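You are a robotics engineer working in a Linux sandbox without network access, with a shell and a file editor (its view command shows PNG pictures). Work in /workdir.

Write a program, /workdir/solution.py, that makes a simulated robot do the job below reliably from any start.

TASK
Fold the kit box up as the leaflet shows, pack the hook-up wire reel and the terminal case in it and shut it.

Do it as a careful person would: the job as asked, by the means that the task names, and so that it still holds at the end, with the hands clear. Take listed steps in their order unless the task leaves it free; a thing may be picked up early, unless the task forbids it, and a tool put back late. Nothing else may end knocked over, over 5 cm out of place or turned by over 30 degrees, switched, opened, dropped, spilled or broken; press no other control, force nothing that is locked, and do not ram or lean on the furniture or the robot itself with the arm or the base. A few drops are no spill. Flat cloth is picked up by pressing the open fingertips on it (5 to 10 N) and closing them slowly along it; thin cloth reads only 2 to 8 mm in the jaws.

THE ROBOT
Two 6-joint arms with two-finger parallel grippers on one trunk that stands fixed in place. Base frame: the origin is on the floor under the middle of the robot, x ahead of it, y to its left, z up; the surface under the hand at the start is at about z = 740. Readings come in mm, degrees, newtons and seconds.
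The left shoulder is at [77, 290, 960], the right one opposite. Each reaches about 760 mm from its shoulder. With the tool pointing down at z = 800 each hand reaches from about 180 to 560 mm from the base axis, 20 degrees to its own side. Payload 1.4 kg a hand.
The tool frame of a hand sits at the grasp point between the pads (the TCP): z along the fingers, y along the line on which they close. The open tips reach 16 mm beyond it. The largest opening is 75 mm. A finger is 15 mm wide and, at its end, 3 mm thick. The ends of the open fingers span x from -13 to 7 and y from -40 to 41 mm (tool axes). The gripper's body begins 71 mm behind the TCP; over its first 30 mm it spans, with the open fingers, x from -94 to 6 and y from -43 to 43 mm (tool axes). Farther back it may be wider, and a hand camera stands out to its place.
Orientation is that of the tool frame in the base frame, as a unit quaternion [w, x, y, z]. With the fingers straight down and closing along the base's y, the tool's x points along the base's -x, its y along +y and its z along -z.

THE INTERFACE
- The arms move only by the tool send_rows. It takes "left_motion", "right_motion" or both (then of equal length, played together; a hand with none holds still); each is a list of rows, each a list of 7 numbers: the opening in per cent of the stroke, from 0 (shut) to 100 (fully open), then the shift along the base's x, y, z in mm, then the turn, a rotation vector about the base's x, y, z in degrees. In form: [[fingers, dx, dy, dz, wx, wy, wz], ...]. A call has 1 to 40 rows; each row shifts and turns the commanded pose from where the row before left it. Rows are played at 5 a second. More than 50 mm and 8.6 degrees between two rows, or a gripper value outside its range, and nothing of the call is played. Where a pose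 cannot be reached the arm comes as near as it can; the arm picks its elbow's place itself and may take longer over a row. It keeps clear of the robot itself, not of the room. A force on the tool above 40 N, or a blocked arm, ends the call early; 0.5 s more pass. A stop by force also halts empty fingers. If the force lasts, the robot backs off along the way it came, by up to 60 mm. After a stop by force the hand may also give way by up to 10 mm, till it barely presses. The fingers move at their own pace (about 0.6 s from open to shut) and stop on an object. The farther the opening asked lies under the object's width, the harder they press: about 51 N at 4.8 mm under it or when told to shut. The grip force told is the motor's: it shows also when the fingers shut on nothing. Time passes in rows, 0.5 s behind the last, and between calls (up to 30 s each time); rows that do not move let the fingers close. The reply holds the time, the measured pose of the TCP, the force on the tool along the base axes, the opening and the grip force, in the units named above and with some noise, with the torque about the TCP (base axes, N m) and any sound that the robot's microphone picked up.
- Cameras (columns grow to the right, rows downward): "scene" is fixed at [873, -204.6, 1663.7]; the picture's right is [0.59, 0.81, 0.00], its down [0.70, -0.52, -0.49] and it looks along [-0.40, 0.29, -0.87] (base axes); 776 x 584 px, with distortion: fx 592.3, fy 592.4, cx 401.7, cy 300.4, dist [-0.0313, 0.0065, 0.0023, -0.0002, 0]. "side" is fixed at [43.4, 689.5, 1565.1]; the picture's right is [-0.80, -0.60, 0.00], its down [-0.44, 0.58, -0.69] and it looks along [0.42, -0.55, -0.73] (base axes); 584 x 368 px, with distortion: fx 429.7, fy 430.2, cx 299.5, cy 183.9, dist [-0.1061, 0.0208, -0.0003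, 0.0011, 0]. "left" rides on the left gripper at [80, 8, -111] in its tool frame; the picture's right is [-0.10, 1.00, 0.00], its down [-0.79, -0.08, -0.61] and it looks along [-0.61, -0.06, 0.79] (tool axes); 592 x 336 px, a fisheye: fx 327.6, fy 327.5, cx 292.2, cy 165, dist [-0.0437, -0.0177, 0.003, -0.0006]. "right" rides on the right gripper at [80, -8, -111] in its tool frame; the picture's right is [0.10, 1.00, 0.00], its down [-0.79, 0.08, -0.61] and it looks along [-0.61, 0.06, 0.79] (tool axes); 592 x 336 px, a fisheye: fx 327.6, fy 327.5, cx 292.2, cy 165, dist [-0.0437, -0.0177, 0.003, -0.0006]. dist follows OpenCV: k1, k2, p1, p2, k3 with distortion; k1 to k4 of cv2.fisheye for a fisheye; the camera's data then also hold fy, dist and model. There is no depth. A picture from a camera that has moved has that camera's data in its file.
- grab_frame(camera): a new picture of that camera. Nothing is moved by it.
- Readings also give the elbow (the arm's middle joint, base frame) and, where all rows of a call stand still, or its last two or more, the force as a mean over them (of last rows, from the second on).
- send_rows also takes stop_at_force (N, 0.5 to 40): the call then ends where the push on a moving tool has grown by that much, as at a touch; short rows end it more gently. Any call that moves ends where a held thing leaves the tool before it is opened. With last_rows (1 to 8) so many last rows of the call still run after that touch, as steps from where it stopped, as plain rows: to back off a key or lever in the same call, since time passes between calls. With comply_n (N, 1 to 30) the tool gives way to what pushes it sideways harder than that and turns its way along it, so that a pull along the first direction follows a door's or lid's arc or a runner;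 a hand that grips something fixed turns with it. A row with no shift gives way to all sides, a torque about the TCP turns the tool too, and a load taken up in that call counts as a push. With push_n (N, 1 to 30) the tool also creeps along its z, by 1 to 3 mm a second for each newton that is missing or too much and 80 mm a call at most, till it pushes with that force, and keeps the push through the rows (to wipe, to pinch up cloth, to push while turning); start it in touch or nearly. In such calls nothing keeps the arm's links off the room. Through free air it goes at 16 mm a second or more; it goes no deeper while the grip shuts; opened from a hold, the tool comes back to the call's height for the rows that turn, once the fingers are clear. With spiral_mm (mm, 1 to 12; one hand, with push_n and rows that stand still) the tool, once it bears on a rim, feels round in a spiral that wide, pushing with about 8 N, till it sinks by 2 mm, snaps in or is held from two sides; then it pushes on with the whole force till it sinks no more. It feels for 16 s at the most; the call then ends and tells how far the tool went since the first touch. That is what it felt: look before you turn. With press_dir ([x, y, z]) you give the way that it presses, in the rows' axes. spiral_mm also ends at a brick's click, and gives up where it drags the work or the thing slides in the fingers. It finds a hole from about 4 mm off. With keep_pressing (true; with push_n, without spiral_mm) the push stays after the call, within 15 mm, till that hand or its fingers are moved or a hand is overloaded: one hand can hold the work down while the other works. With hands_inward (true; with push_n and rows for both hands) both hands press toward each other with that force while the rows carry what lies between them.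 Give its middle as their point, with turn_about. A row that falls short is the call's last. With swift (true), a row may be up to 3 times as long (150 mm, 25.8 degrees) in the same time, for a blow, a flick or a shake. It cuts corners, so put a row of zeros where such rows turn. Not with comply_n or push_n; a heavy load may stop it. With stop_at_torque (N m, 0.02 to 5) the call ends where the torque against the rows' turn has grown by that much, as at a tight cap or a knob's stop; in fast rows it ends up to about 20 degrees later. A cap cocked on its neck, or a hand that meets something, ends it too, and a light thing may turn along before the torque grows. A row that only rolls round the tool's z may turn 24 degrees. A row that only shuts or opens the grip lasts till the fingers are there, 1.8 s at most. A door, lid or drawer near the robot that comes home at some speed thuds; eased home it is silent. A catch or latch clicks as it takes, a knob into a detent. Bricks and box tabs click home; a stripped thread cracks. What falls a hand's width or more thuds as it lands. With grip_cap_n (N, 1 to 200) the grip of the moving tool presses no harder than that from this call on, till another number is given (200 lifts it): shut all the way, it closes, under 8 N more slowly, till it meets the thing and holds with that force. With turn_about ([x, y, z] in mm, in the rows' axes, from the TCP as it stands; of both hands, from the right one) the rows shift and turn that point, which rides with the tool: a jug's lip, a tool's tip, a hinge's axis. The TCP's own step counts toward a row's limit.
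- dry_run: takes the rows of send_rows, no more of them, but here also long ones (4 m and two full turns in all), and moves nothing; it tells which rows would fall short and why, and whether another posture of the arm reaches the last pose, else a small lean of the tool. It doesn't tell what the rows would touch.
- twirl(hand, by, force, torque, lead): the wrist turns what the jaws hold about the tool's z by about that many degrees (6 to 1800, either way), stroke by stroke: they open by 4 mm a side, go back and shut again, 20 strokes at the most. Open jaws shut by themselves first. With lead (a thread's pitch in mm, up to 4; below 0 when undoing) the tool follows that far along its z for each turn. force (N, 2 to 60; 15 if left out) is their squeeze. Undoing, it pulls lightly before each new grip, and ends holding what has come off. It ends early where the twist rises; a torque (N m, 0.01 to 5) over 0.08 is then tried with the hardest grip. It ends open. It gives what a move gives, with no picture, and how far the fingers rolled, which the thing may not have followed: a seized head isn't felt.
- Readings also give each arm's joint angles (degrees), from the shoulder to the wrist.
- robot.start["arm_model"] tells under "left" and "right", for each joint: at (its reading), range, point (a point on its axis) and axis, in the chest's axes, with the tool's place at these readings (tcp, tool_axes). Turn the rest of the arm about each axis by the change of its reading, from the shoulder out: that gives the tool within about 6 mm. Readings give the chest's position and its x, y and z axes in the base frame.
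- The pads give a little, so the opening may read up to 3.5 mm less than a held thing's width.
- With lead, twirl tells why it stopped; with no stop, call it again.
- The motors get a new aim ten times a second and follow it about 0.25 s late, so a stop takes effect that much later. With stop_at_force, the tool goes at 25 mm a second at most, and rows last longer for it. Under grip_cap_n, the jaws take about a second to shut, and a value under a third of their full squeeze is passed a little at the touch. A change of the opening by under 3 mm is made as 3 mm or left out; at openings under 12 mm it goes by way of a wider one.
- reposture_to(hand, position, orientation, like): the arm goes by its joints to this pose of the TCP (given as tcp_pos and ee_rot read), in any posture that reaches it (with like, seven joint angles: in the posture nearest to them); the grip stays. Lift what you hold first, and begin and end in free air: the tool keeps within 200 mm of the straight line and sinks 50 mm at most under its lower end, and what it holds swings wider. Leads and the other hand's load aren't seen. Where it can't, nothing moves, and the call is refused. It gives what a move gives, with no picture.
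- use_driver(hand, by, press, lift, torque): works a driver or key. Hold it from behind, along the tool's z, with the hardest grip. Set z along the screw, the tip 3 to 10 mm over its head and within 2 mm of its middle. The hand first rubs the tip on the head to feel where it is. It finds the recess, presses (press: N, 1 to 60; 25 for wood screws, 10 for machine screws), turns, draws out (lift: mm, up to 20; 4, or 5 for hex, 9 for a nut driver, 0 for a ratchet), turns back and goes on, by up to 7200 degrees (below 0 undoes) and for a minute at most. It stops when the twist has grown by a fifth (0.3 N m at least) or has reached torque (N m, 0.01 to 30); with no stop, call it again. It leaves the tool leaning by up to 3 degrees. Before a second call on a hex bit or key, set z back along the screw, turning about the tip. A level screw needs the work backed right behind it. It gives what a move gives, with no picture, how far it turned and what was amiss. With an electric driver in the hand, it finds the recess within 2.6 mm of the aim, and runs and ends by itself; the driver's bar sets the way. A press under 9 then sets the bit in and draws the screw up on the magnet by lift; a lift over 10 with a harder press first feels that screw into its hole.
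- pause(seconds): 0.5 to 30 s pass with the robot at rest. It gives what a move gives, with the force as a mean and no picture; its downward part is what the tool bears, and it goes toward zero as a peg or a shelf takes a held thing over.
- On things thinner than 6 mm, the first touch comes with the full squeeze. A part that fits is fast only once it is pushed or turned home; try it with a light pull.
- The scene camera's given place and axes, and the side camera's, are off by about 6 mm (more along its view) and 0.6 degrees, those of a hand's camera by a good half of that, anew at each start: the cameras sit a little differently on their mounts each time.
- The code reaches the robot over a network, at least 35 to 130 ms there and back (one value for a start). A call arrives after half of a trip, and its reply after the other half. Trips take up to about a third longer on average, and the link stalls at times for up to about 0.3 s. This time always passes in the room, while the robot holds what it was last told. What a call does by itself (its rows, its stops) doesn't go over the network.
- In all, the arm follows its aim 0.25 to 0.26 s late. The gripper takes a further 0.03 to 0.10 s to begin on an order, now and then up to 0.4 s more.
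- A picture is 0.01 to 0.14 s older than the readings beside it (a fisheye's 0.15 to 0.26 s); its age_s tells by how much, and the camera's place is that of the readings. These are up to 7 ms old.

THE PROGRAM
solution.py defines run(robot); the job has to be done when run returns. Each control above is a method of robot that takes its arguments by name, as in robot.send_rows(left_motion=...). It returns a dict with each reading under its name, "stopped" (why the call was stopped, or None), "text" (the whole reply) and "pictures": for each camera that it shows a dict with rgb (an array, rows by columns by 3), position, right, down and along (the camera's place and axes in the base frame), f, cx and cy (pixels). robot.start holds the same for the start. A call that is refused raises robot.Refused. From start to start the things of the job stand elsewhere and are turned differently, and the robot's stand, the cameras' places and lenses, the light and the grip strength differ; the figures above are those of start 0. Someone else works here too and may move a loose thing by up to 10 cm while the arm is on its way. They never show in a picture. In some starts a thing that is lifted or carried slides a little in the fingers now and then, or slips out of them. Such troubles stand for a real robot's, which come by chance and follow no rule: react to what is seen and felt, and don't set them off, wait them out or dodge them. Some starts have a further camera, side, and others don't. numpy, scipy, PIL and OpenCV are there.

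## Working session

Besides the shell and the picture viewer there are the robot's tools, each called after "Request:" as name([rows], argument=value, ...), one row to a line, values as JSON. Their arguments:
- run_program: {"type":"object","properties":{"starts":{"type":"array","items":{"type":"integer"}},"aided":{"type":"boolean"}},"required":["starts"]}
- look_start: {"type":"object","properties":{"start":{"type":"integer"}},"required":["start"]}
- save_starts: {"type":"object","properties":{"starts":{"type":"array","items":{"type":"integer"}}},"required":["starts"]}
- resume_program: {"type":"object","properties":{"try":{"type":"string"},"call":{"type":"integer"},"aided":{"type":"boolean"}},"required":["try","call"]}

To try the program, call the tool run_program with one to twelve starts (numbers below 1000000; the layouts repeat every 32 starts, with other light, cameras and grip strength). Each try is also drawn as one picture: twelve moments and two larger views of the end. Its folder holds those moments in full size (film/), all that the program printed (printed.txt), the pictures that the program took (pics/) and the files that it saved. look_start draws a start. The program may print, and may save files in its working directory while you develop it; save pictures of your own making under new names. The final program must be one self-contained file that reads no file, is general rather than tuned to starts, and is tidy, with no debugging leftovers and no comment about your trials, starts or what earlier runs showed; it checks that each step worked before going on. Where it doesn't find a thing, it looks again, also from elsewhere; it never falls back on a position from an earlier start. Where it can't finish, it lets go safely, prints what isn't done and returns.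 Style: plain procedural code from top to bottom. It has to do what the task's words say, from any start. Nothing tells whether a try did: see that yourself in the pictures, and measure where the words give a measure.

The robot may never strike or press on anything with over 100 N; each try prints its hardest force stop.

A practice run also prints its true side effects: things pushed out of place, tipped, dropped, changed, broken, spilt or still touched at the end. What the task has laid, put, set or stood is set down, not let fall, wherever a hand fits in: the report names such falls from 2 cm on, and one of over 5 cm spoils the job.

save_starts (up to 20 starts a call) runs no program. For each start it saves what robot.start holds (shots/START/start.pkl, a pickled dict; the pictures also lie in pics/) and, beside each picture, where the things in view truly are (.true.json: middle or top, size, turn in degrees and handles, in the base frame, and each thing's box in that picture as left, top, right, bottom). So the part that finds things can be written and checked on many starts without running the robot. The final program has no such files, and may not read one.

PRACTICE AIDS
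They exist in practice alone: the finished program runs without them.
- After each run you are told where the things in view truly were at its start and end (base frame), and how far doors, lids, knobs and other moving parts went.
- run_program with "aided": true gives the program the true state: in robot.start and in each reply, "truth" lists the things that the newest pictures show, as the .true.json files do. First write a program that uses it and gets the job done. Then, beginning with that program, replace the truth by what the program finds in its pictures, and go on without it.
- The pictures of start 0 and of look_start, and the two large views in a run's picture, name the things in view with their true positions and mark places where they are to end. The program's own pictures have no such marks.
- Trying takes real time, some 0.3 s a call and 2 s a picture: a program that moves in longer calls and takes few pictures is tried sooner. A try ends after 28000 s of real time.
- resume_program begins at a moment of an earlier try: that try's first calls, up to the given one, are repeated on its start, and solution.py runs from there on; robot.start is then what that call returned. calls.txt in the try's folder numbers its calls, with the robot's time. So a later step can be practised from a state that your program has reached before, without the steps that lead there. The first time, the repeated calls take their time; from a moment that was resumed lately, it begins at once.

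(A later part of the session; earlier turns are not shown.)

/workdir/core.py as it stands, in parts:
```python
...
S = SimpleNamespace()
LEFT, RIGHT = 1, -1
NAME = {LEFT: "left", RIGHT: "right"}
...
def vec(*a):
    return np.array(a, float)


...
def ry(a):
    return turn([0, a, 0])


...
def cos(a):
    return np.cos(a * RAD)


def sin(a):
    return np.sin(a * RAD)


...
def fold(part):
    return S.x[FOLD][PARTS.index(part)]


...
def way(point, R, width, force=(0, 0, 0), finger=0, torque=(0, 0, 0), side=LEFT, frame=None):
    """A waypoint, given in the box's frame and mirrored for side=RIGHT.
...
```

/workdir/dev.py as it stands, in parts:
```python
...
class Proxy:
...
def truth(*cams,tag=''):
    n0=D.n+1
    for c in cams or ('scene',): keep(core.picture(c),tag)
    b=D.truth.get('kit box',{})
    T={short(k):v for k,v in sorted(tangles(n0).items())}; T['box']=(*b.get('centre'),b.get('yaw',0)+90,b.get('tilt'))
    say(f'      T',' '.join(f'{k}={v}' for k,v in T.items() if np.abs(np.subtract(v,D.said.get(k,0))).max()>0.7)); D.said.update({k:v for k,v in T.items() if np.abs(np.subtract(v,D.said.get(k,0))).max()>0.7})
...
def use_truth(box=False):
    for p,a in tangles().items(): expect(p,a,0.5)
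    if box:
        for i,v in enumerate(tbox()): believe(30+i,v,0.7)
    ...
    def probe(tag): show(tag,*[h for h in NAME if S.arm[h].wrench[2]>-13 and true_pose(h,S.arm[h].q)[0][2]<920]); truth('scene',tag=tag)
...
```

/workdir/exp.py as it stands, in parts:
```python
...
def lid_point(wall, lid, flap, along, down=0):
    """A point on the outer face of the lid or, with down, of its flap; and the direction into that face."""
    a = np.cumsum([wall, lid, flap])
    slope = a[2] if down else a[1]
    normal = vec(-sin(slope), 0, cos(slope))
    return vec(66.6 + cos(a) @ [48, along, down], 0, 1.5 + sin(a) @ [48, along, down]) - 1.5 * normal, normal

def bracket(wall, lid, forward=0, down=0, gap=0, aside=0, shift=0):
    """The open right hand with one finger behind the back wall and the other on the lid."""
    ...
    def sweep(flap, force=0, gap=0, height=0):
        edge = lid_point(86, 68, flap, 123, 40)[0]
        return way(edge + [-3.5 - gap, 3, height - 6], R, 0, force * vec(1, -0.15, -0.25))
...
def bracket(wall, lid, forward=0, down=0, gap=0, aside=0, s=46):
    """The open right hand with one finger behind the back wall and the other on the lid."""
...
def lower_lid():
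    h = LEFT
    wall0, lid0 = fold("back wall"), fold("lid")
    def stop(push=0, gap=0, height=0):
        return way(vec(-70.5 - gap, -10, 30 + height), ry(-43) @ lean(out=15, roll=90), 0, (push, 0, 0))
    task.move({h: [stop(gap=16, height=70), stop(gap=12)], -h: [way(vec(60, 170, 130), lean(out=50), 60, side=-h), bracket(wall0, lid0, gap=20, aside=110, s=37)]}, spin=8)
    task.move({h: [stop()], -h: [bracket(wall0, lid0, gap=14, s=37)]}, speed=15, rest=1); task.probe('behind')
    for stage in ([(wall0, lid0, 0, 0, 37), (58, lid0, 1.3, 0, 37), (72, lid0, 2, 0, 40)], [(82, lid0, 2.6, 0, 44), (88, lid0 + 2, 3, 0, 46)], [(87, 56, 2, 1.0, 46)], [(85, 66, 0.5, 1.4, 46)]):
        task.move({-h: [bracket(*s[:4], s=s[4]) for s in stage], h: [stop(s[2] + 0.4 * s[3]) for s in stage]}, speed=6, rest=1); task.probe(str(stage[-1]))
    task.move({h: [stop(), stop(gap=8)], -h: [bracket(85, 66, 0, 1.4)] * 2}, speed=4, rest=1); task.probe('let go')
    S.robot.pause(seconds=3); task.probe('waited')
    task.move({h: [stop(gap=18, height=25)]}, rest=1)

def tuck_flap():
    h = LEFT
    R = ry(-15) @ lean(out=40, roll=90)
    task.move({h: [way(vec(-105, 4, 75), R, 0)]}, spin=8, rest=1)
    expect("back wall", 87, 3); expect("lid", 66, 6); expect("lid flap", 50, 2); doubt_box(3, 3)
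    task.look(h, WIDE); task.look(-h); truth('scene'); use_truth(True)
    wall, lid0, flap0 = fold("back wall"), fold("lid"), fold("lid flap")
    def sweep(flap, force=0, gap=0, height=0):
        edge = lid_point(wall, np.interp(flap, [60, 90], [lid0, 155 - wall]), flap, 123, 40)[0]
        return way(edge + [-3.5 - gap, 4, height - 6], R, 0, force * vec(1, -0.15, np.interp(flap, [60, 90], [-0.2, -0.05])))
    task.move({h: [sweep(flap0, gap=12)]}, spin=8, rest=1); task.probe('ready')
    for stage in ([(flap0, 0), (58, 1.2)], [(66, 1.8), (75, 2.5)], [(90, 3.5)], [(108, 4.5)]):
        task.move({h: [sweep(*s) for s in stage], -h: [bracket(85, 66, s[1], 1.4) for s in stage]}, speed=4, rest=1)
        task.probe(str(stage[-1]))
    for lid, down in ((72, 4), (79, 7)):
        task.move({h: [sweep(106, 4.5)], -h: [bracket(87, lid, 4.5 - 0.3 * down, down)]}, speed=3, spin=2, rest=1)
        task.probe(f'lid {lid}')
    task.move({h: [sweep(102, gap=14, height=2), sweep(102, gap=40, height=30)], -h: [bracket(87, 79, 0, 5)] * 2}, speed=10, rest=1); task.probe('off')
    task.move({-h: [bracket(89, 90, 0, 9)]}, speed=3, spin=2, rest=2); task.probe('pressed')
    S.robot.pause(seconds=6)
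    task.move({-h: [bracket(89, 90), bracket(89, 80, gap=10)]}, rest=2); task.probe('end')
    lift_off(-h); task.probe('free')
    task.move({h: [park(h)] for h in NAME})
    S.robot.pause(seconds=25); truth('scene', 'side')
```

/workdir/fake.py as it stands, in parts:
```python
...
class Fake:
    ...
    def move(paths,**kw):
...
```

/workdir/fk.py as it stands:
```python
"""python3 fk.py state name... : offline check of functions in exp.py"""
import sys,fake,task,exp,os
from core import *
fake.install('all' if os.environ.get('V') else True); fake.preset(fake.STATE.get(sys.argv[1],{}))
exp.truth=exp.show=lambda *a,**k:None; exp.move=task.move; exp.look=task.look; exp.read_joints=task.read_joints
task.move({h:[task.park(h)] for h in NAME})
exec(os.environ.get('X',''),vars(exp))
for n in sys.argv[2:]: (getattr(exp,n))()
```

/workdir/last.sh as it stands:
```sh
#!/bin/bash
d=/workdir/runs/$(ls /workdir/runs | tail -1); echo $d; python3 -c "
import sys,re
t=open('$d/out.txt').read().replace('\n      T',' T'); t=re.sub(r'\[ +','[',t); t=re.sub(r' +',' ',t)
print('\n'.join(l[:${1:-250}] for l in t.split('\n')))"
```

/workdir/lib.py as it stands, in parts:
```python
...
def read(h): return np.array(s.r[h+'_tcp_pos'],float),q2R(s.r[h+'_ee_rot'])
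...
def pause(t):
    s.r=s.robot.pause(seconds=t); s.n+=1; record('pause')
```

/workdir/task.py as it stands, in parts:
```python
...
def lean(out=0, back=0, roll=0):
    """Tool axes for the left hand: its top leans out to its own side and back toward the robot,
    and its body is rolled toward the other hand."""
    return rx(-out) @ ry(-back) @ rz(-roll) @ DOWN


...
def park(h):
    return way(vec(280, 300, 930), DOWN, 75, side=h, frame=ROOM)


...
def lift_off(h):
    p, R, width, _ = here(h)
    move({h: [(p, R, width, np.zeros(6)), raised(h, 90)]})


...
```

Request:
resume_program(try="040_start0", call=323, aided=true)

```text
start 0: the program ran to its end; ended at 600 s after 48 calls; force stops 0; side effects: none; picture: runs/047_start0/film.png
truly, at the start (base frame, mm): kit box middle [400.0, -46.0, 741.0], turned -103.0 degrees; hook-up wire reel middle [387.0, -248.0, 749.0], turned -128.0 degrees; kit box inside top [401.0, -46.0, 743.0], turned -103.0 degrees; terminal case middle [378.0, 189.0, 749.0], turned -97.0 degrees; kit box right front ear middle [287.0, -129.0, 741.0], turned to -0.0 degrees (shut 90.0, open 0.0); kit box left front ear middle [333.0, 77.0, 741.0], turned to -0.0 degrees (shut 90.0, open 0.0); kit box right side middle [377.0, -149.0, 741.0], turned to -0.0 degrees (shut 90.0, open 0.0); kit box front wall middle [311.0, -26.0, 741.0], turned to -0.0 degrees (shut 90.0, open 0.0); kit box wall top middle [284.0, -20.0, 741.0], turned to -0.0 degrees (shut 90.0, open 0.0); kit box inner wall middle [258.0, -14.0, 741.0], turned to 0.0 degrees (shut 90.0, open 0.0); kit box left side middle [423.0, 57.0, 741.0], turned to -0.0 degrees (shut 90.0, open 0.0); kit box right back ear middle [465.0, -169.0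, 741.0], turned to 0.0 degrees (shut 90.0, open 0.0); kit box back wall middle [488.0, -66.0, 741.0], turned to -0.0 degrees (shut 90.0, open 0.0); kit box left back ear middle [511.0, 37.0, 741.0], turned to 0.0 degrees (shut 90.0, open 0.0); kit box right lid wing middle [554.0, -178.0, 741.0], turned to 0.0 degrees (shut 90.0, open 0.0); kit box lid middle [572.0, -84.0, 741.0], turned to -0.0 degrees (shut 90.0, open 0.0)
truly, at the end (base frame, mm): kit box middle [386.0, 8.0, 741.0], turned -113.0 degrees; hook-up wire reel middle [387.0, -248.0, 749.0], turned -128.0 degrees; kit box inside top [387.0, 7.0, 743.0], turned -113.0 degrees; terminal case middle [378.0, 189.0, 749.0], turned -97.0 degrees; kit box right lid wing middle [417.0, -85.0, 838.0], turned to 103.3 degrees (shut 90.0, open 0.0); kit box right side middle [354.0, -67.0, 766.0], turned to 89.2 degrees (shut 90.0, open 0.0); kit box wall top middle [327.0, 33.0, 790.0], turned to 90.2 degrees (shut 90.0, open 0.0); kit box left side middle [417.0, 82.0, 766.0], turned to 91.4 degrees (shut 90.0, open 0.0); kit box front wall middle [324.0, 34.0, 766.0], turned to 89.4 degrees (shut 90.0, open 0.0); kit box inner wall middle [331.0, 31.0, 766.0], turned to 88.9 degrees (shut 90.0, open 0.0); kit box lid flap middle [433.0, -12.0, 908.0], turned to 51.5 degrees (shut 90.0, open 0.0); kit box right back ear middle [424.0, -68.0, 766.0], turned to 86.5 degrees (shut 90.0, open 0.0); kit box left lid wing middle [474.0, 50.0, 838.0], turned to 103.3 degrees (shut 90.0, open 0.0); kit box lid middle [462.0, -24.0, 839.0], turned to 50.9 degrees (shut 90.0, open 0.0); kit box left back ear middle [466.0, 33.0, 765.0], turned to 88.2 degrees (shut 90.0, open 0.0); kit box back wall middle [461.0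, -24.0, 760.0], turned to 51.7 degrees (shut 90.0, open 0.0)
truly, parts that move: kit box right front ear turns from 90 (shut) to 0 (open) degrees: -0 at the start, -0 to 89.6 on the way, 89.6 at the end; kit box left front ear turns from 90 (shut) to 0 (open) degrees: -0 at the start, -0 to -0 on the way, -0 at the end; kit box right side turns from 90 (shut) to 0 (open) degrees: -0 at the start, -0 to 89.2 on the way, 89.2 at the end; kit box front wall turns from 90 (shut) to 0 (open) degrees: -0 at the start, -0 to 89.4 on the way, 89.4 at the end; kit box wall top turns from 90 (shut) to 0 (open) degrees: -0 at the start, -0 to 90.3 on the way, 90.2 at the end; kit box inner wall turns from 90 (shut) to 0 (open) degrees: 0 at the start, 0 to 88.9 on the way, 88.9 at the end; kit box left side turns from 90 (shut) to 0 (open) degrees: -0 at the start, -0 to 91.4 on the way, 91.4 at the end; kit box right back ear turns from 90 (shut) to 0 (open) degrees: 0 at the start, 0 to 90 on the way, 86.5 at the end
```

```bash
cd /workdir && ./last.sh 260 | tail -n +6
```

```text
[330] (88, np.float64(47.3), 3, 0, 46) l: tip[-71.8 -7.8 26.8] lag[-1.3 2.2 -3.2] F[-3.2 0.7 0.7] w0.0 r: tip[54.9 -11.3 62.7] lag[-1.8 -0.8 -1.3] F[3.3 -0.2 -0.3] w60.1 T bw=90.5 lbe=90.0 l=50.1 rbe=90.0 box=(411.0, -1.0, 743.0, -16.0, 1)
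[332] (87, 56, 2, 1.0, 46) l: tip[-71.7 -8. 27. ] lag[-1.2 2. -3. ] F[-2.4 1.3 1.1] w0.0 r: tip[52.1 -11.4 58.5] lag[-3. -0.9 -3.4] F[2.4 -0.5 0.5] w59.8 T l=59.2 box=(411.0, -1.0, 741.0, -16.0, 0)
[334] (85, 66, 0.5, 1.4, 46) l: tip[-71.5 -8.4 27. ] lag[-1. 1.6 -3. ] F[-1.4 0.5 -0.1] w0.0 r: tip[50.2 -11.6 55.1] lag[-4.5 -1.1 -4.3] F[-0. -0.4 -0.1] w59.8 T l=67.6
[336] let go l: tip[-80.7 -7.8 29.3] lag[-2.2 2.2 -0.7] F[0.8 -1.3 -1.2] w0.0 r: tip[50.9 -11.5 54.8] lag[-3.7 -1. -4.5] F[-0. 0.2 0.4] w59.8 T 
[338] waited l: tip[-80.7 -7.8 29.3] lag[-2.2 2.2 -0.7] F[0.8 -1.3 -1.2] w0.0 r: tip[50.9 -11.5 54.8] lag[-3.7 -1. -4.5] F[-0. 0.2 0.4] w59.8 T 
== checkpoint lower_lid call 340 t=540.1 cpu=1
[342] look l 51/90 box [410.2 -3.1 -15.8] err [-0.8 -2.1 0.2] lbe=88~0/89.6 rbe=86~0/89.6 bw=87~2/89.7 l=70~2/67.7 lf=49~1/50.5
[343] look r 25/56 box [411. -2.8 -15.7] err [-0. -1.8 0.3] T bw=89.7 rfe=89.6
[345] ready l: tip[-99.8 4.4 71.8] lag[-1.6 0.4 -1.6] F[-1.7 -0.7 0.5] w0.0 r: tip[52.2 -12. 54.4] lag[-3.3 -0.9 -4. ] F[-0.1 0.9 0.3] w59.8 T 
[347] (58, 1.2) l: tip[-83.7 4.1 68.8] lag[-0. 0.1 -0. ] F[-2.6 0.5 0.4] w0.0 r: tip[50.6 -12.5 55.3] lag[-4. -2. -4.] F[3.4 0.1 0.3] w59.8 T lf=55.5 box=(410.0, -1.0, 741.0, -17.0, 0)
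[349] (75, 2.5) l: tip[-76.4 5.3 61.5] lag[-1. 1.3 -1.4] F[-3.7 0.1 -0.1] w0.0 r: tip[50.4 -12.6 56.1] lag[-4.2 -2.1 -3.3] F[3.6 0.9 1. ] w60.1 T bw=87.7 l=68.5 lf=72.5 box=(408.0, 0.0, 741.0, -17.0, 0)
[351] (90, 3.5) l: tip[-64.7 6.7 58.4] lag[1.7 2.7 -1.5] F[-4.4 1.3 0.4] w0.0 r: tip[49.5 -11.6 58.4] lag[-5.1 -1.1 -1. ] F[4.5 -0.7 2. ] w57.4 T bw=85.1 lf=94.5 rbe=89.2 box=(405.0, 2.0, 741.0, -18.0, 0)
[353] (108, 4.5) l: tip[-53.2 10.1 56.5] lag[1.3 6.1 0.5] F[-6.5 2.2 1.9] w0.0 r: tip[48.1 -10.6 59.3] lag[-6.5 -0.1 -0.1] F[3.8 -1.4 0.9] w57.4 T bw=84.0 lf=111.6 box=(404.0, 4.0, 741.0, -20.0, 0)
[355] lid 72 l: tip[-53. 9.8 57.1] lag[2.8 5.8 0.9] F[-2.1 0.8 -1.9] w0.0 r: tip[47.5 -7.3 63.4] lag[-3.8 3.2 6.7] F[4.8 -0.3 4.8] w57.4 T 
[357] lid 79 l: tip[-53.1 9.8 57.1] lag[2.7 5.8 0.9] F[-2.8 0.7 -3. ] w0.0 r: tip[55.1 -5.4 62.8] lag[5. 5.1 8.7] F[5. -0.8 8.3] w57.0 T 
[359] off l: tip[-99.3 3.6 87.8] lag[-0.7 -0.4 1. ] F[2.5 -0.5 -1.1] w0.0 r: tip[49.6 -14.9 52.7] lag[-0.5 -4.4 -1.5] F[0.6 -0.2 2.4] w57.4 T bw=90.5 l=73.6 lf=63.6 rbe=90.0 box=(399.0, 5.0, 741.0, -20.0, 0)
[361] pressed l: tip[-99.9 3.7 88. ] lag[-1.3 -0.3 1.2] F[0.5 0.5 -0.5] w0.0 r: tip[46.3 -13.3 49.3] lag[-0.9 -2.8 0.1] F[0.3 -2. 12. ] w57.4 T l=85.1 lf=36.9
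[364] end l: tip[-100.6 3.8 88.1] lag[-2.1 -0.2 1.3] F[0.9 1.3 -0.4] w0.0 r: tip[62.1 -9.7 56.1] lag[3.9 0.8 3. ] F[1.1 0.6 0.9] w57.0 T bw=84.3 l=69.5 lf=50.7 rbe=89.1 box=(400.0, 7.0, 741.0, -20.0, 0)
[366] free l: tip[-100.7 3.8 88.1] lag[-2.1 -0.2 1.3] F[1.2 1. -0.8] w0.0 r: tip[60.7 -11.6 141.8] lag[2.6 -1.1 -1.2] F[-0.2 0. -0.9] w57.0 T bw=55.9 l=53.6 rbe=86.9 box=(388.0, 11.0, 741.0, -21.0, 0) T lbe=88.2 l=50.9 lf=51.5 box=(386.0, 8.0, 741.0, -23.0, 0)
== checkpoint tuck_flap call 371 t=574.4 cpu=2
```

```bash
cd /workdir && python3 - <<'E'
s=open('exp.py').read()
i=s.rindex('    for lid, down in ((72, 4), (79, 7)):')
a=s[:i]
b='''    for flap, force, down in ((106, 4, 9), (104, 3.2, 10), (102, 2.6, 10), (100, 2, 10)):
        task.move({h: [sweep(flap, force)], -h: [bracket(87, 76, force - 0.4 * down, down, s=56)]}, speed=3, spin=2, rest=1)
        task.probe(f'flap {flap}')
    task.move({h: [sweep(100, gap=14, height=2), sweep(100, gap=40, height=30)], -h: [bracket(87, 79, 0, 6, s=56)] * 2}, speed=10, rest=1); task.probe('off')
    task.move({-h: [bracket(89, 90, 0, 10, s=56)]}, speed=3, spin=2, rest=2); task.probe('pressed')
    S.robot.pause(seconds=6)
    task.move({-h: [bracket(89, 90, s=56), bracket(89, 80, gap=10, s=56)]}, rest=2); task.probe('end')
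    lift_off(-h); task.probe('free')
    task.move({h: [park(h)] for h in NAME})
    S.robot.pause(seconds=25); truth('scene', 'side')
'''
a=a.replace("-h: [bracket(85, 66, s[1], 1.4) for s in stage]","-h: [bracket(85, 66, 0.8 * s[1], 1.2, s=56) for s in stage]").replace("[-3.5 - gap, 4, height - 6]","[-3.5 - gap, 8, height - 6]")
a=a.replace("[(87, 56, 2, 1.0, 46)], [(85, 66, 0.5, 1.4, 46)]","[(87, 56, 2, 0.9, 54)], [(85, 66, 0.5, 1.2, 56)]").replace('bracket(85, 66, 0, 1.4)','bracket(85, 66, 0, 1.2, s=56)')
open('exp.py','w').write(a+b)
E
X="S.x[BOX]=410,-5,-12; use_truth=lambda *a:0; [expect(p,a,1) for p,a in (('back wall',45),('lid',45),('lid flap',49),('left lid wing',103),('right lid wing',103))]" V=1 python3 fk.py raise_back lower_lid tuck_flap | sed 's/lim.*plat/plat/' | grep tuck
```

```text
tuck_flap:301 gap (103, 'finger', 'finger') plat (68, 'body')
tuck_flap:308 gap (98, 'finger', 'finger') plat (128, 'body')
tuck_flap:310 gap (66, 'finger', 'finger') plat (129, 'body')
tuck_flap:310 gap (40, 'finger', 'finger') plat (147, 'body')
tuck_flap:310 gap (18, 'finger', 'finger') plat (155, 'body')
tuck_flap:310 gap (1, 'finger', 'finger') plat (168, 'body')
tuck_flap:313 gap (9, 'finger', 'finger') plat (168, 'body')
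tuck_flap:313 gap (38, 'finger', 'finger') plat (162, 'body')
tuck_flap:313 gap (46, 'finger', 'finger') plat (158, 'body')
tuck_flap:313 gap (51, 'finger', 'finger') plat (153, 'body')
tuck_flap:315 gap (70, 'finger', 'finger') plat (118, 'body')
tuck_flap:316 gap (98, 'finger', 'finger') plat (215, 'cam')
tuck_flap:318 gap (100, 'finger', 'finger') plat (243, 'cam')
tuck_flap:320 gap (113, 'body', 'finger') plat (117, 'body')
```

```bash
cd /workdir && sed -i 's/bracket(85, 66, 0.8 \* s\[1\], 1.2, s=56)/bracket(85, 66, 0.8 * s[1], 1.2, s=56 - 2.2 * s[1])/' exp.py && X="S.x[BOX]=410,-5,-12; use_truth=lambda *a:0; [expect(p,a,1) for p,a in (('back wall',45),('lid',45),('lid flap',49),('left lid wing',103),('right lid wing',103))]" V=1 python3 fk.py raise_back lower_lid tuck_flap | sed 's/lim.*plat/plat/' | grep -E 'tuck_flap:31[03]'
```

```text
tuck_flap:310 gap (71, 'finger', 'finger') plat (129, 'body')
tuck_flap:310 gap (46, 'finger', 'finger') plat (147, 'body')
tuck_flap:310 gap (27, 'finger', 'finger') plat (155, 'body')
tuck_flap:310 gap (13, 'finger', 'finger') plat (168, 'body')
tuck_flap:313 gap (13, 'finger', 'finger') plat (168, 'body')
tuck_flap:313 gap (39, 'finger', 'finger') plat (162, 'body')
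tuck_flap:313 gap (48, 'finger', 'finger') plat (158, 'body')
tuck_flap:313 gap (53, 'finger', 'finger') plat (153, 'body')
```

Request:
resume_program(try="040_start0", call=323, aided=true)

```text
start 0: the program ran to its end; ended at 601 s after 52 calls; force stops 0; side effects: none; picture: runs/048_start0/film.png
truly, at the start (base frame, mm): kit box middle [400.0, -46.0, 741.0], turned -103.0 degrees; hook-up wire reel middle [387.0, -248.0, 749.0], turned -128.0 degrees; kit box inside top [401.0, -46.0, 743.0], turned -103.0 degrees; terminal case middle [378.0, 189.0, 749.0], turned -97.0 degrees; kit box right front ear middle [287.0, -129.0, 741.0], turned to -0.0 degrees (shut 90.0, open 0.0); kit box left front ear middle [333.0, 77.0, 741.0], turned to -0.0 degrees (shut 90.0, open 0.0); kit box right side middle [377.0, -149.0, 741.0], turned to -0.0 degrees (shut 90.0, open 0.0); kit box front wall middle [311.0, -26.0, 741.0], turned to -0.0 degrees (shut 90.0, open 0.0); kit box wall top middle [284.0, -20.0, 741.0], turned to -0.0 degrees (shut 90.0, open 0.0); kit box inner wall middle [258.0, -14.0, 741.0], turned to 0.0 degrees (shut 90.0, open 0.0); kit box left side middle [423.0, 57.0, 741.0], turned to -0.0 degrees (shut 90.0, open 0.0); kit box right back ear middle [465.0, -169.0, 741.0], turned to 0.0 degrees (shut 90.0, open 0.0); kit box back wall middle [488.0, -66.0, 741.0], turned to -0.0 degrees (shut 90.0, open 0.0); kit box left back ear middle [511.0, 37.0, 741.0], turned to 0.0 degrees (shut 90.0, open 0.0); kit box right lid wing middle [554.0, -178.0, 741.0], turned to 0.0 degrees (shut 90.0, open 0.0); kit box lid middle [572.0, -84.0, 741.0], turned to -0.0 degrees (shut 90.0, open 0.0)
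truly, at the end (base frame, mm): kit box middle [333.0, 25.0, 741.0], turned -112.0 degrees; hook-up wire reel middle [387.0, -248.0, 749.0], turned -128.0 degrees; kit box inside top [335.0, 25.0, 743.0], turned -112.0 degrees; terminal case middle [378.0, 189.0, 749.0], turned -97.0 degrees; kit box right lid wing middle [372.0, -69.0, 841.0], turned to 103.3 degrees (shut 90.0, open 0.0); kit box left side middle [363.0, 100.0, 766.0], turned to 91.4 degrees (shut 90.0, open 0.0); kit box left lid wing middle [426.0, 67.0, 841.0], turned to 103.3 degrees (shut 90.0, open 0.0); kit box wall top middle [274.0, 49.0, 790.0], turned to 90.2 degrees (shut 90.0, open 0.0); kit box front wall middle [271.0, 50.0, 766.0], turned to 89.4 degrees (shut 90.0, open 0.0); kit box right side middle [303.0, -51.0, 766.0], turned to 89.2 degrees (shut 90.0, open 0.0); kit box inner wall middle [278.0, 48.0, 766.0], turned to 88.9 degrees (shut 90.0, open 0.0); kit box lid flap middle [392.0, 2.0, 910.0], turned to 54.7 degrees (shut 90.0, open 0.0); kit box right back ear middle [373.0, -50.0, 766.0], turned to 86.5 degrees (shut 90.0, open 0.0); kit box left back ear middle [413.0, 52.0, 765.0], turned to 88.2 degrees (shut 90.0, open 0.0); kit box lid middle [415.0, -8.0, 840.0], turned to 46.3 degrees (shut 90.0, open 0.0); kit box back wall middle [409.0, -5.0, 760.0], turned to 51.4 degrees (shut 90.0, open 0.0)
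truly, parts that move: kit box right front ear turns from 90 (shut) to 0 (open) degrees: -0 at the start, -0 to 89.6 on the way, 89.6 at the end; kit box left front ear turns from 90 (shut) to 0 (open) degrees: -0 at the start, -0 to -0 on the way, -0 at the end; kit box right side turns from 90 (shut) to 0 (open) degrees: -0 at the start, -0 to 89.2 on the way, 89.2 at the end; kit box front wall turns from 90 (shut) to 0 (open) degrees: -0 at the start, -0 to 89.4 on the way, 89.4 at the end; kit box wall top turns from 90 (shut) to 0 (open) degrees: -0 at the start, -0 to 90.3 on the way, 90.2 at the end; kit box inner wall turns from 90 (shut) to 0 (open) degrees: 0 at the start, 0 to 88.9 on the way, 88.9 at the end; kit box left side turns from 90 (shut) to 0 (open) degrees: -0 at the start, -0 to 91.4 on the way, 91.4 at the end; kit box right back ear turns from 90 (shut) to 0 (open) degrees: 0 at the start, 0 to 90.1 on the way, 86.5 at the end
```

```bash
cd /workdir && ./last.sh 260 | tail -n +8
```

```text
[334] (85, 66, 0.5, 1.2, 56) l: tip[-71.4 -8.5 26.9] lag[-0.9 1.5 -3.1] F[-1.4 0.1 0.1] w0.0 r: tip[46.5 -11.2 58. ] lag[-3.7 -0.7 -3.8] F[1.5 -0.2 0.2] w65.7 T l=66.1
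[336] let go l: tip[-80.3 -7.8 28.9] lag[-1.8 2.2 -1.1] F[1. -1.1 -0.6] w0.0 r: tip[46.2 -12. 57. ] lag[-4. -1.5 -4.8] F[0.4 -0. -0.4] w65.7 T l=67.3
[338] waited l: tip[-80.3 -7.8 28.9] lag[-1.8 2.2 -1.1] F[1. -1.1 -0.6] w0.0 r: tip[46.2 -12. 57. ] lag[-4. -1.5 -4.8] F[0.4 -0. -0.4] w65.7 T 
== checkpoint lower_lid call 340 t=540.2 cpu=1
[342] look l 49/91 box [410.2 -3. -16.1] err [-0.8 -2. 0.9] lbe=88~0/89.7 rbe=86~0/89.7 bw=88~2/90.1 l=70~2/67.4 lf=49~1/50.5
[343] look r 27/56 box [411.3 -3. -16. ] err [0.3 -2. 1. ] T rfe=89.6
[345] ready l: tip[-100.4 8.1 72. ] lag[-1.8 0.1 -1.1] F[-1.1 -0. -0.1] w0.0 r: tip[47.1 -12.1 56.7] lag[-3.9 -1.6 -4.4] F[0.2 -0.2 -0.5] w65.7 T 
[347] (58, 1.2) l: tip[-82.6 7.5 69.5] lag[1.4 -0.5 0.9] F[-0.9 0.3 1.1] w0.0 r: tip[48.2 -11.4 58.4] lag[-3.2 -0.9 -2.8] F[1.2 -0.7 -0.1] w66.0 T bw=87.9 lf=54.4 box=(409.0, -1.0, 741.0, -17.0, 0)
[349] (75, 2.5) l: tip[-75.7 8.5 62.6] lag[0.1 0.5 -0.2] F[-2.9 1.1 0.5] w0.0 r: tip[49.5 -10.7 59. ] lag[-3.1 -0.2 -1.4] F[1.2 -1.1 1.4] w62.9 T bw=85.6 l=68.6 lf=70.6 rbe=89.3 box=(408.0, 0.0, 741.0, -17.0, 0)
[351] (90, 3.5) l: tip[-65.7 10. 59.7] lag[1. 2. -0.2] F[-5. 0.2 -0.7] w0.0 r: tip[50.7 -9.5 60.3] lag[-2.9 1. 0.4] F[2.3 -2.3 3.2] w60.1 T bw=83.9 lf=87.1 box=(407.0, 1.0, 741.0, -18.0, 0)
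[353] (108, 4.5) l: tip[-50.1 10.7 57.6] lag[4.7 2.7 1.6] F[-4.8 0.8 0.3] w0.0 r: tip[51.5 -8.2 61.6] lag[-3.1 2.3 2.2] F[3.1 -3.1 4.7] w57.4 T lbe=89.3 l=66.4 lf=111.6 box=(406.0, 2.0, 741.0, -19.0, 0)
[355] flap 106 l: tip[-57.5 11.7 54. ] lag[-1.3 3.7 -2.3] F[-2.6 0.4 -2.5] w0.0 r: tip[59.6 -10.3 61.1] lag[13.8 0.2 4.4] F[5.4 0.2 8.8] w66.7 T bw=87.8 l=65.2 lf=107.7
[357] flap 104 l: tip[-62.2 11.3 51.2] lag[-4.7 3.3 -5.3] F[-0.6 -0.5 -3.6] w0.0 r: tip[61.3 -12.6 57.9] lag[15.5 -2.1 1.2] F[5.6 1.2 9.4] w66.7 T bw=90.5 lbe=90.0 l=64.5 lf=105.2 rbe=90.0
[359] flap 102 l: tip[-63.6 10.8 51.2] lag[-4.6 2.8 -5.6] F[-1.1 -0.1 -3.4] w0.0 r: tip[62.1 -13.3 56.9] lag[16.3 -2.8 0.2] F[4. 0.5 8.6] w66.7 T l=65.9 lf=103.7
[361] flap 100 l: tip[-64. 11.5 51.9] lag[-3.8 3.5 -5.3] F[-0.7 -0.3 -0.2] w0.0 r: tip[63.4 -13.6 56.2] lag[17.6 -3.1 -0.5] F[4.3 0.3 9.2] w66.7 T lf=102.9 box=(405.0, 2.0, 741.0, -19.0, 0)
[363] off l: tip[-108.6 11.6 83.2] lag[-8.3 3.6 -4.1] F[0.4 0.2 -0.4] w0.0 r: tip[53.9 -12.4 53.2] lag[8.7 -1.9 -2.2] F[2. 0.5 4. ] w66.7 T lf=50.7 box=(388.0, 7.0, 741.0, -19.0, 0)
[365] pressed l: tip[-108.8 11.5 83.1] lag[-8.6 3.5 -4.2] F[0.4 0.3 0. ] w0.0 r: tip[73.6 -9.2 51.6] lag[31.4 1.3 2.3] F[2.9 -0.4 9.8] w66.7 T lf=51.5 box=(387.0, 7.0, 741.0, -19.0, 0)
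[368] end l: tip[-108.9 11.4 83.3] lag[-8.7 3.4 -3.9] F[0.5 -0.3 -0.5] w0.0 r: tip[53.8 -12.3 50.2] lag[0.6 -1.8 -3.8] F[1. 0.4 0. ] w66.7 T bw=52.3 lbe=88.2 l=46.8 lf=54.7 rbe=86.6 box=(334.0, 25.0, 741.0, -22.0, 0)
[370] free l: tip[-108.9 11.3 83.4] lag[-8.7 3.3 -3.9] F[0.9 -0. 0.1] w0.0 r: tip[55. -12.2 142.4] lag[1.8 -1.7 -1.6] F[-1. -0. -1.3] w66.7 T bw=51.4 box=(333.0, 25.0, 741.0, -22.0, 0) T 
== checkpoint tuck_flap call 375 t=575.4 cpu=2
```

```bash
cd /workdir && cat > crop.py <<'E'
"""python3 crop.py run cam x0 y0 w h scale cols idx... : montage of a run's pictures by their order"""
import sys,glob,cv2,numpy as np
run,cam=sys.argv[1:3]; x0,y0,w,h=map(int,sys.argv[3:7]); s=float(sys.argv[7]); cols=int(sys.argv[8])
fs=sorted(glob.glob(f'/workdir/runs/{run}*/pics/*_{cam}.png'),key=lambda f:int(f.split('/')[-1].split('_')[0]))
ims=[]
for i in sys.argv[9:]:
    f=fs[int(i)]; im=cv2.resize(cv2.imread(f)[y0:y0+h,x0:x0+w],None,fx=s,fy=s,interpolation=cv2.INTER_CUBIC); cv2.putText(im,f.split('/')[-1],(4,16),0,.5,(0,255,255),1); ims.append(im)
while len(ims)%cols: ims.append(ims[0]*0)
cv2.imwrite('/workdir/v.png',np.vstack([np.hstack(ims[i:i+cols]) for i in range(0,len(ims),cols)])); print(len(fs))
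E
python3 crop.py 048 scene 190 200 280 250 2 2 -10 -9 -6 -4
```

```text
23
```

View /workdir/v.png

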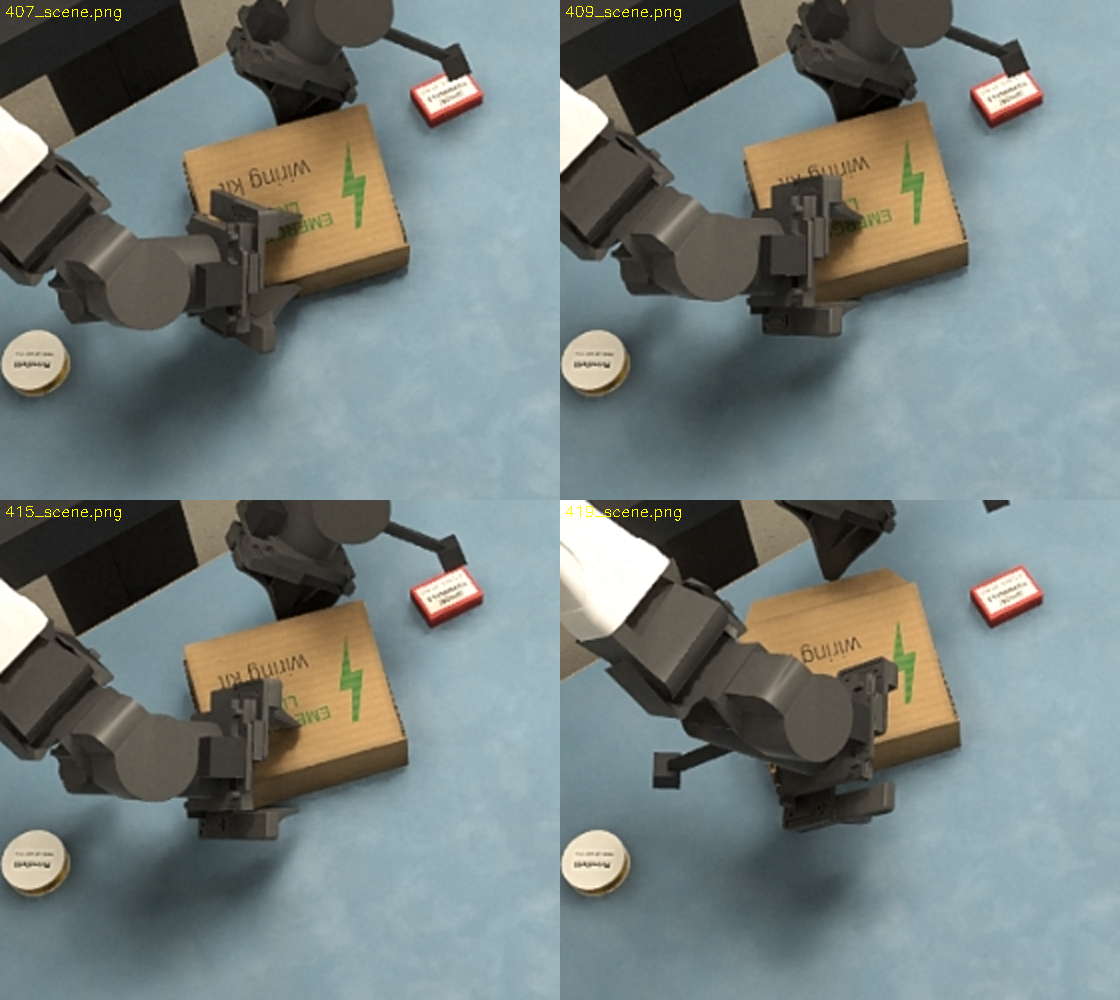

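```bash
cd /workdir && cp solution.py sol_lid.py && cat > solution.py <<'E'
def run(robot):
    for c in ('left','right','side'): robot.grab_frame(camera=c)
E
sed -n '358,362p' runs/048_start0/calls.txt | cut -c1-150
```

```text
358 553.2 s grab_frame
359 554.2 s send_rows
360 554.2 s grab_frame
361 555.2 s send_rows
362 555.2 s grab_frame
```

Request:
resume_program(try="048_start0", call=359, aided=true)

```text
start 0: the program ran to its end; ended at 554 s after 3 calls; force stops 0; side effects: kb lid is still touched; kb flap is still touched; picture: runs/049_start0/film.png
truly, at the start (base frame, mm): kit box middle [400.0, -46.0, 741.0], turned -103.0 degrees; hook-up wire reel middle [387.0, -248.0, 749.0], turned -128.0 degrees; kit box inside top [401.0, -46.0, 743.0], turned -103.0 degrees; terminal case middle [378.0, 189.0, 749.0], turned -97.0 degrees; kit box right front ear middle [287.0, -129.0, 741.0], turned to -0.0 degrees (shut 90.0, open 0.0); kit box left front ear middle [333.0, 77.0, 741.0], turned to -0.0 degrees (shut 90.0, open 0.0); kit box right side middle [377.0, -149.0, 741.0], turned to -0.0 degrees (shut 90.0, open 0.0); kit box front wall middle [311.0, -26.0, 741.0], turned to -0.0 degrees (shut 90.0, open 0.0); kit box wall top middle [284.0, -20.0, 741.0], turned to -0.0 degrees (shut 90.0, open 0.0); kit box inner wall middle [258.0, -14.0, 741.0], turned to 0.0 degrees (shut 90.0, open 0.0); kit box left side middle [423.0, 57.0, 741.0], turned to -0.0 degrees (shut 90.0, open 0.0); kit box right back ear middle [465.0, -169.0, 741.0], turned to 0.0 degrees (shut 90.0, open 0.0); kit box back wall middle [488.0, -66.0, 741.0], turned to -0.0 degrees (shut 90.0, open 0.0); kit box left back ear middle [511.0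, 37.0, 741.0], turned to 0.0 degrees (shut 90.0, open 0.0); kit box right lid wing middle [554.0, -178.0, 741.0], turned to 0.0 degrees (shut 90.0, open 0.0); kit box lid middle [572.0, -84.0, 741.0], turned to -0.0 degrees (shut 90.0, open 0.0)
truly, at the end (base frame, mm): kit box middle [406.0, 2.0, 741.0], turned -109.0 degrees; hook-up wire reel middle [387.0, -248.0, 749.0], turned -128.0 degrees; kit box inside top [407.0, 2.0, 743.0], turned -109.0 degrees; terminal case middle [378.0, 189.0, 749.0], turned -97.0 degrees; kit box wall top middle [346.0, 23.0, 790.0], turned to 90.2 degrees (shut 90.0, open 0.0); kit box lid flap middle [358.0, 19.0, 819.0], turned to 103.7 degrees (shut 90.0, open 0.0); kit box inner wall middle [349.0, 22.0, 766.0], turned to 88.9 degrees (shut 90.0, open 0.0); kit box front wall middle [342.0, 24.0, 766.0], turned to 89.4 degrees (shut 90.0, open 0.0); kit box back wall middle [468.0, -19.0, 766.0], turned to 90.5 degrees (shut 90.0, open 0.0); kit box right back ear middle [447.0, -70.0, 766.0], turned to 90.0 degrees (shut 90.0, open 0.0); kit box left front ear middle [363.0, 72.0, 765.0], turned to 89.6 degrees (shut 90.0, open 0.0); kit box lid middle [415.0, -1.0, 814.0], turned to 65.9 degrees (shut 90.0, open 0.0); kit box right front ear middle [328.0, -27.0, 766.0], turned to 89.6 degrees (shut 90.0, open 0.0); kit box left lid wing middle [429.0, 71.0, 799.0], turned to 103.4 degrees (shut 90.0, open 0.0); kit box right lid wing middle [382.0, -67.0, 799.0], turned to 103.4 degrees (shut 90.0, open 0.0); kit box left side middle [432.0, 79.0, 766.0], turned to 91.4 degrees (shut 90.0, open 0.0)
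truly, parts that move: kit box right front ear turns from 90 (shut) to 0 (open) degrees: -0 at the start, -0 to 89.6 on the way, 89.6 at the end; kit box left front ear turns from 90 (shut) to 0 (open) degrees: -0 at the start, -0 to 89.6 on the way, 89.6 at the end; kit box right side turns from 90 (shut) to 0 (open) degrees: -0 at the start, -0 to 89.2 on the way, 89.2 at the end; kit box front wall turns from 90 (shut) to 0 (open) degrees: -0 at the start, -0 to 89.4 on the way, 89.4 at the end; kit box wall top turns from 90 (shut) to 0 (open) degrees: -0 at the start, -0 to 90.3 on the way, 90.2 at the end; kit box inner wall turns from 90 (shut) to 0 (open) degrees: 0 at the start, 0 to 88.9 on the way, 88.9 at the end; kit box left side turns from 90 (shut) to 0 (open) degrees: -0 at the start, -0 to 91.4 on the way, 91.4 at the end; kit box right back ear turns from 90 (shut) to 0 (open) degrees: 0 at the start, 0 to 90 on the way, 90 at the end
```

```bash
cd /workdir && cp sol_lid.py solution.py && ls runs/049_start0/pics && python3 - <<'E'
import cv2,glob,numpy as np
f=lambda c: cv2.imread(sorted(glob.glob(f'runs/049_start0/pics/*_{c}.png'))[-1])
a=cv2.resize(f('left')[40:336,100:500],None,fx=2.8,fy=2.8,interpolation=cv2.INTER_CUBIC)
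b=cv2.resize(f('side')[110:230,200:424],None,fx=5,fy=5,interpolation=cv2.INTER_CUBIC)
cv2.imwrite('v.png',np.vstack([a,b]))
E
```

```text
415_left.json
415_left.png
416_right.json
416_right.png
417_side.json
417_side.png
```

View /workdir/v.png

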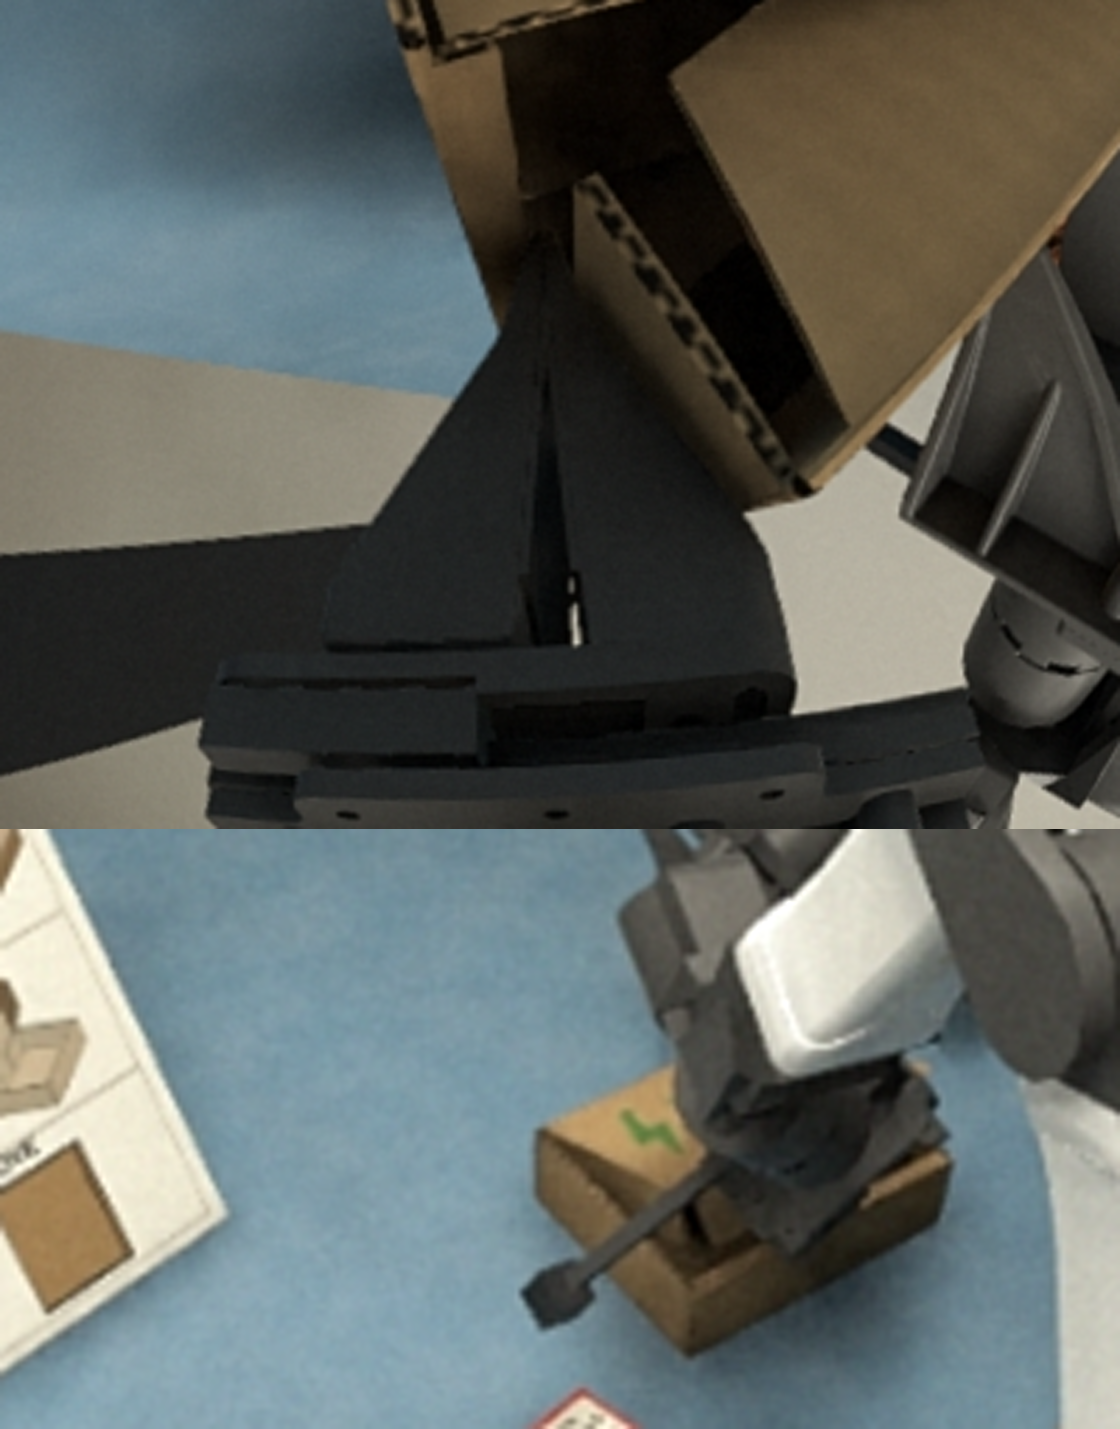

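```bash
cd /workdir && python3 - <<'E'
s=open('exp.py').read()
i=s.rindex('    for flap, force, down in ((106, 4, 9)')
a=s[:i].replace("for stage in ([(flap0, 0), (58, 1.2)], [(66, 1.8), (75, 2.5)], [(90, 3.5)], [(108, 4.5)]):","for stage in ([(flap0, 0), (58, 1.2), (66, 1.8), (75, 2.5), (90, 3.5), (108, 4.5)],):")
b='''    S.robot.pause(seconds=5)
    back = [(95, 2.4), (80, 1.1), (66, 0)]
    task.move({h: [sweep(*s) for s in back] + [sweep(66, gap=12)], -h: [bracket(85, 66, 0.8 * s[1], 1.2, s=50) for s in back + [(0, 0)]]}, speed=6, rest=1); task.probe('set')

def tuck_face():
    h = LEFT
    R = ry(-35) @ lean(out=30, roll=90)
    truth('scene'); use_truth(True)
    wall, lid0, flap0 = fold("back wall"), fold("lid"), fold("lid flap")
    def press(flap, lid, force=0, gap=0):
        point, normal = lid_point(wall, lid, flap, 123, 25)
        down = np.interp(flap, [65, 95], [25, 12])
        return way(point - (3.5 + gap) * normal + [0, 8, 0], R, 0, force * vec(cos(down), -0.15, -sin(down)))
    task.move({h: [press(flap0, lid0, gap=25), press(flap0, lid0, gap=8)]}, speed=10, rest=1); task.probe('ready')
    high = 157 - wall
    for stage in ([(flap0, lid0, 0), (flap0 + 10, lid0, 2)], [(90, high, 3.8)], [(104, high, 5.3)], [(104, high + 7, 5.3)]):
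        task.move({h: [press(*s) for s in stage], -h: [bracket(85, s[1], 0.8 * s[2], 1.2 + 0.3 * (s[1] - high) * (s[1] > high), s=46) for s in stage]}, speed=4, rest=1)
        task.probe(str(stage[-1]))
    task.move({h: [press(100, high + 7), press(100, high + 7, gap=25)], -h: [bracket(87, 80, 0, 5)] * 2}, speed=6, rest=1); task.probe('off')
    task.move({-h: [bracket(89, 90, 0, 9)]}, speed=3, spin=2, rest=2); task.probe('pressed')
    task.move({h: [way(vec(-60, 8, 80), R, 0), way(vec(-48, 8, 62), R, 0), way(vec(-48, 8, 53), R, 0, (0, 0, -4))]}, speed=8, rest=2); task.probe('front pressed')
    task.move({h: [way(vec(-48, 8, 53), R, 0, (0, 0, -10))]}, speed=8, rest=2); task.probe('front pressed')
    S.robot.pause(seconds=6)
    task.move({-h: [bracket(89, 90), bracket(89, 80, gap=10)]}, rest=2); task.probe('end')
    lift_off(-h); lift_off(h); task.probe('free')
    task.move({h: [park(h)] for h in NAME})
    S.robot.pause(seconds=25); truth('scene', 'side')
'''
open('exp.py','w').write(a+b)
E
sed -i 's/exp.tuck_flap\]/exp.tuck_flap,exp.tuck_face]/' solution.py
X="S.x[BOX]=410,-5,-12; use_truth=lambda *a:0; [expect(p,a,1) for p,a in (('back wall',45),('lid',45),('lid flap',49),('left lid wing',103),('right lid wing',103))]" V=1 python3 fk.py raise_back lower_lid tuck_flap tuck_face| sed 's/lim.*plat/plat/' | grep -E 'tuck_'
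```

```text
tuck_flap:301 gap (103, 'finger', 'finger') plat (68, 'body')
tuck_flap:308 gap (98, 'finger', 'finger') plat (128, 'body')
tuck_flap:310 gap (13, 'finger', 'finger') plat (127, 'body')
tuck_flap:314 gap (24, 'finger', 'finger') plat (122, 'body')
tuck_face:325 gap (87, 'finger', 'finger') plat (107, 'body')
tuck_face:328 gap (70, 'finger', 'finger') plat (107, 'body')
tuck_face:328 gap (40, 'finger', 'finger') plat (111, 'body')
tuck_face:328 gap (23, 'finger', 'finger') plat (124, 'body')
tuck_face:328 gap (22, 'finger', 'finger') plat (114, 'body')
tuck_face:330 gap (41, 'finger', 'finger') plat (75, 'body')
tuck_face:331 gap (86, 'finger', 'finger') plat (221, 'cam')
tuck_face:332 gap (58, 'finger', 'finger') plat (82, 'body')
tuck_face:333 gap (109, 'finger', 'finger') plat (62, 'body')
tuck_face:335 gap (123, 'body', 'finger') plat (245, 'cam')
tuck_face:337 gap (88, 'finger', 'finger') plat (145, 'finger')
```

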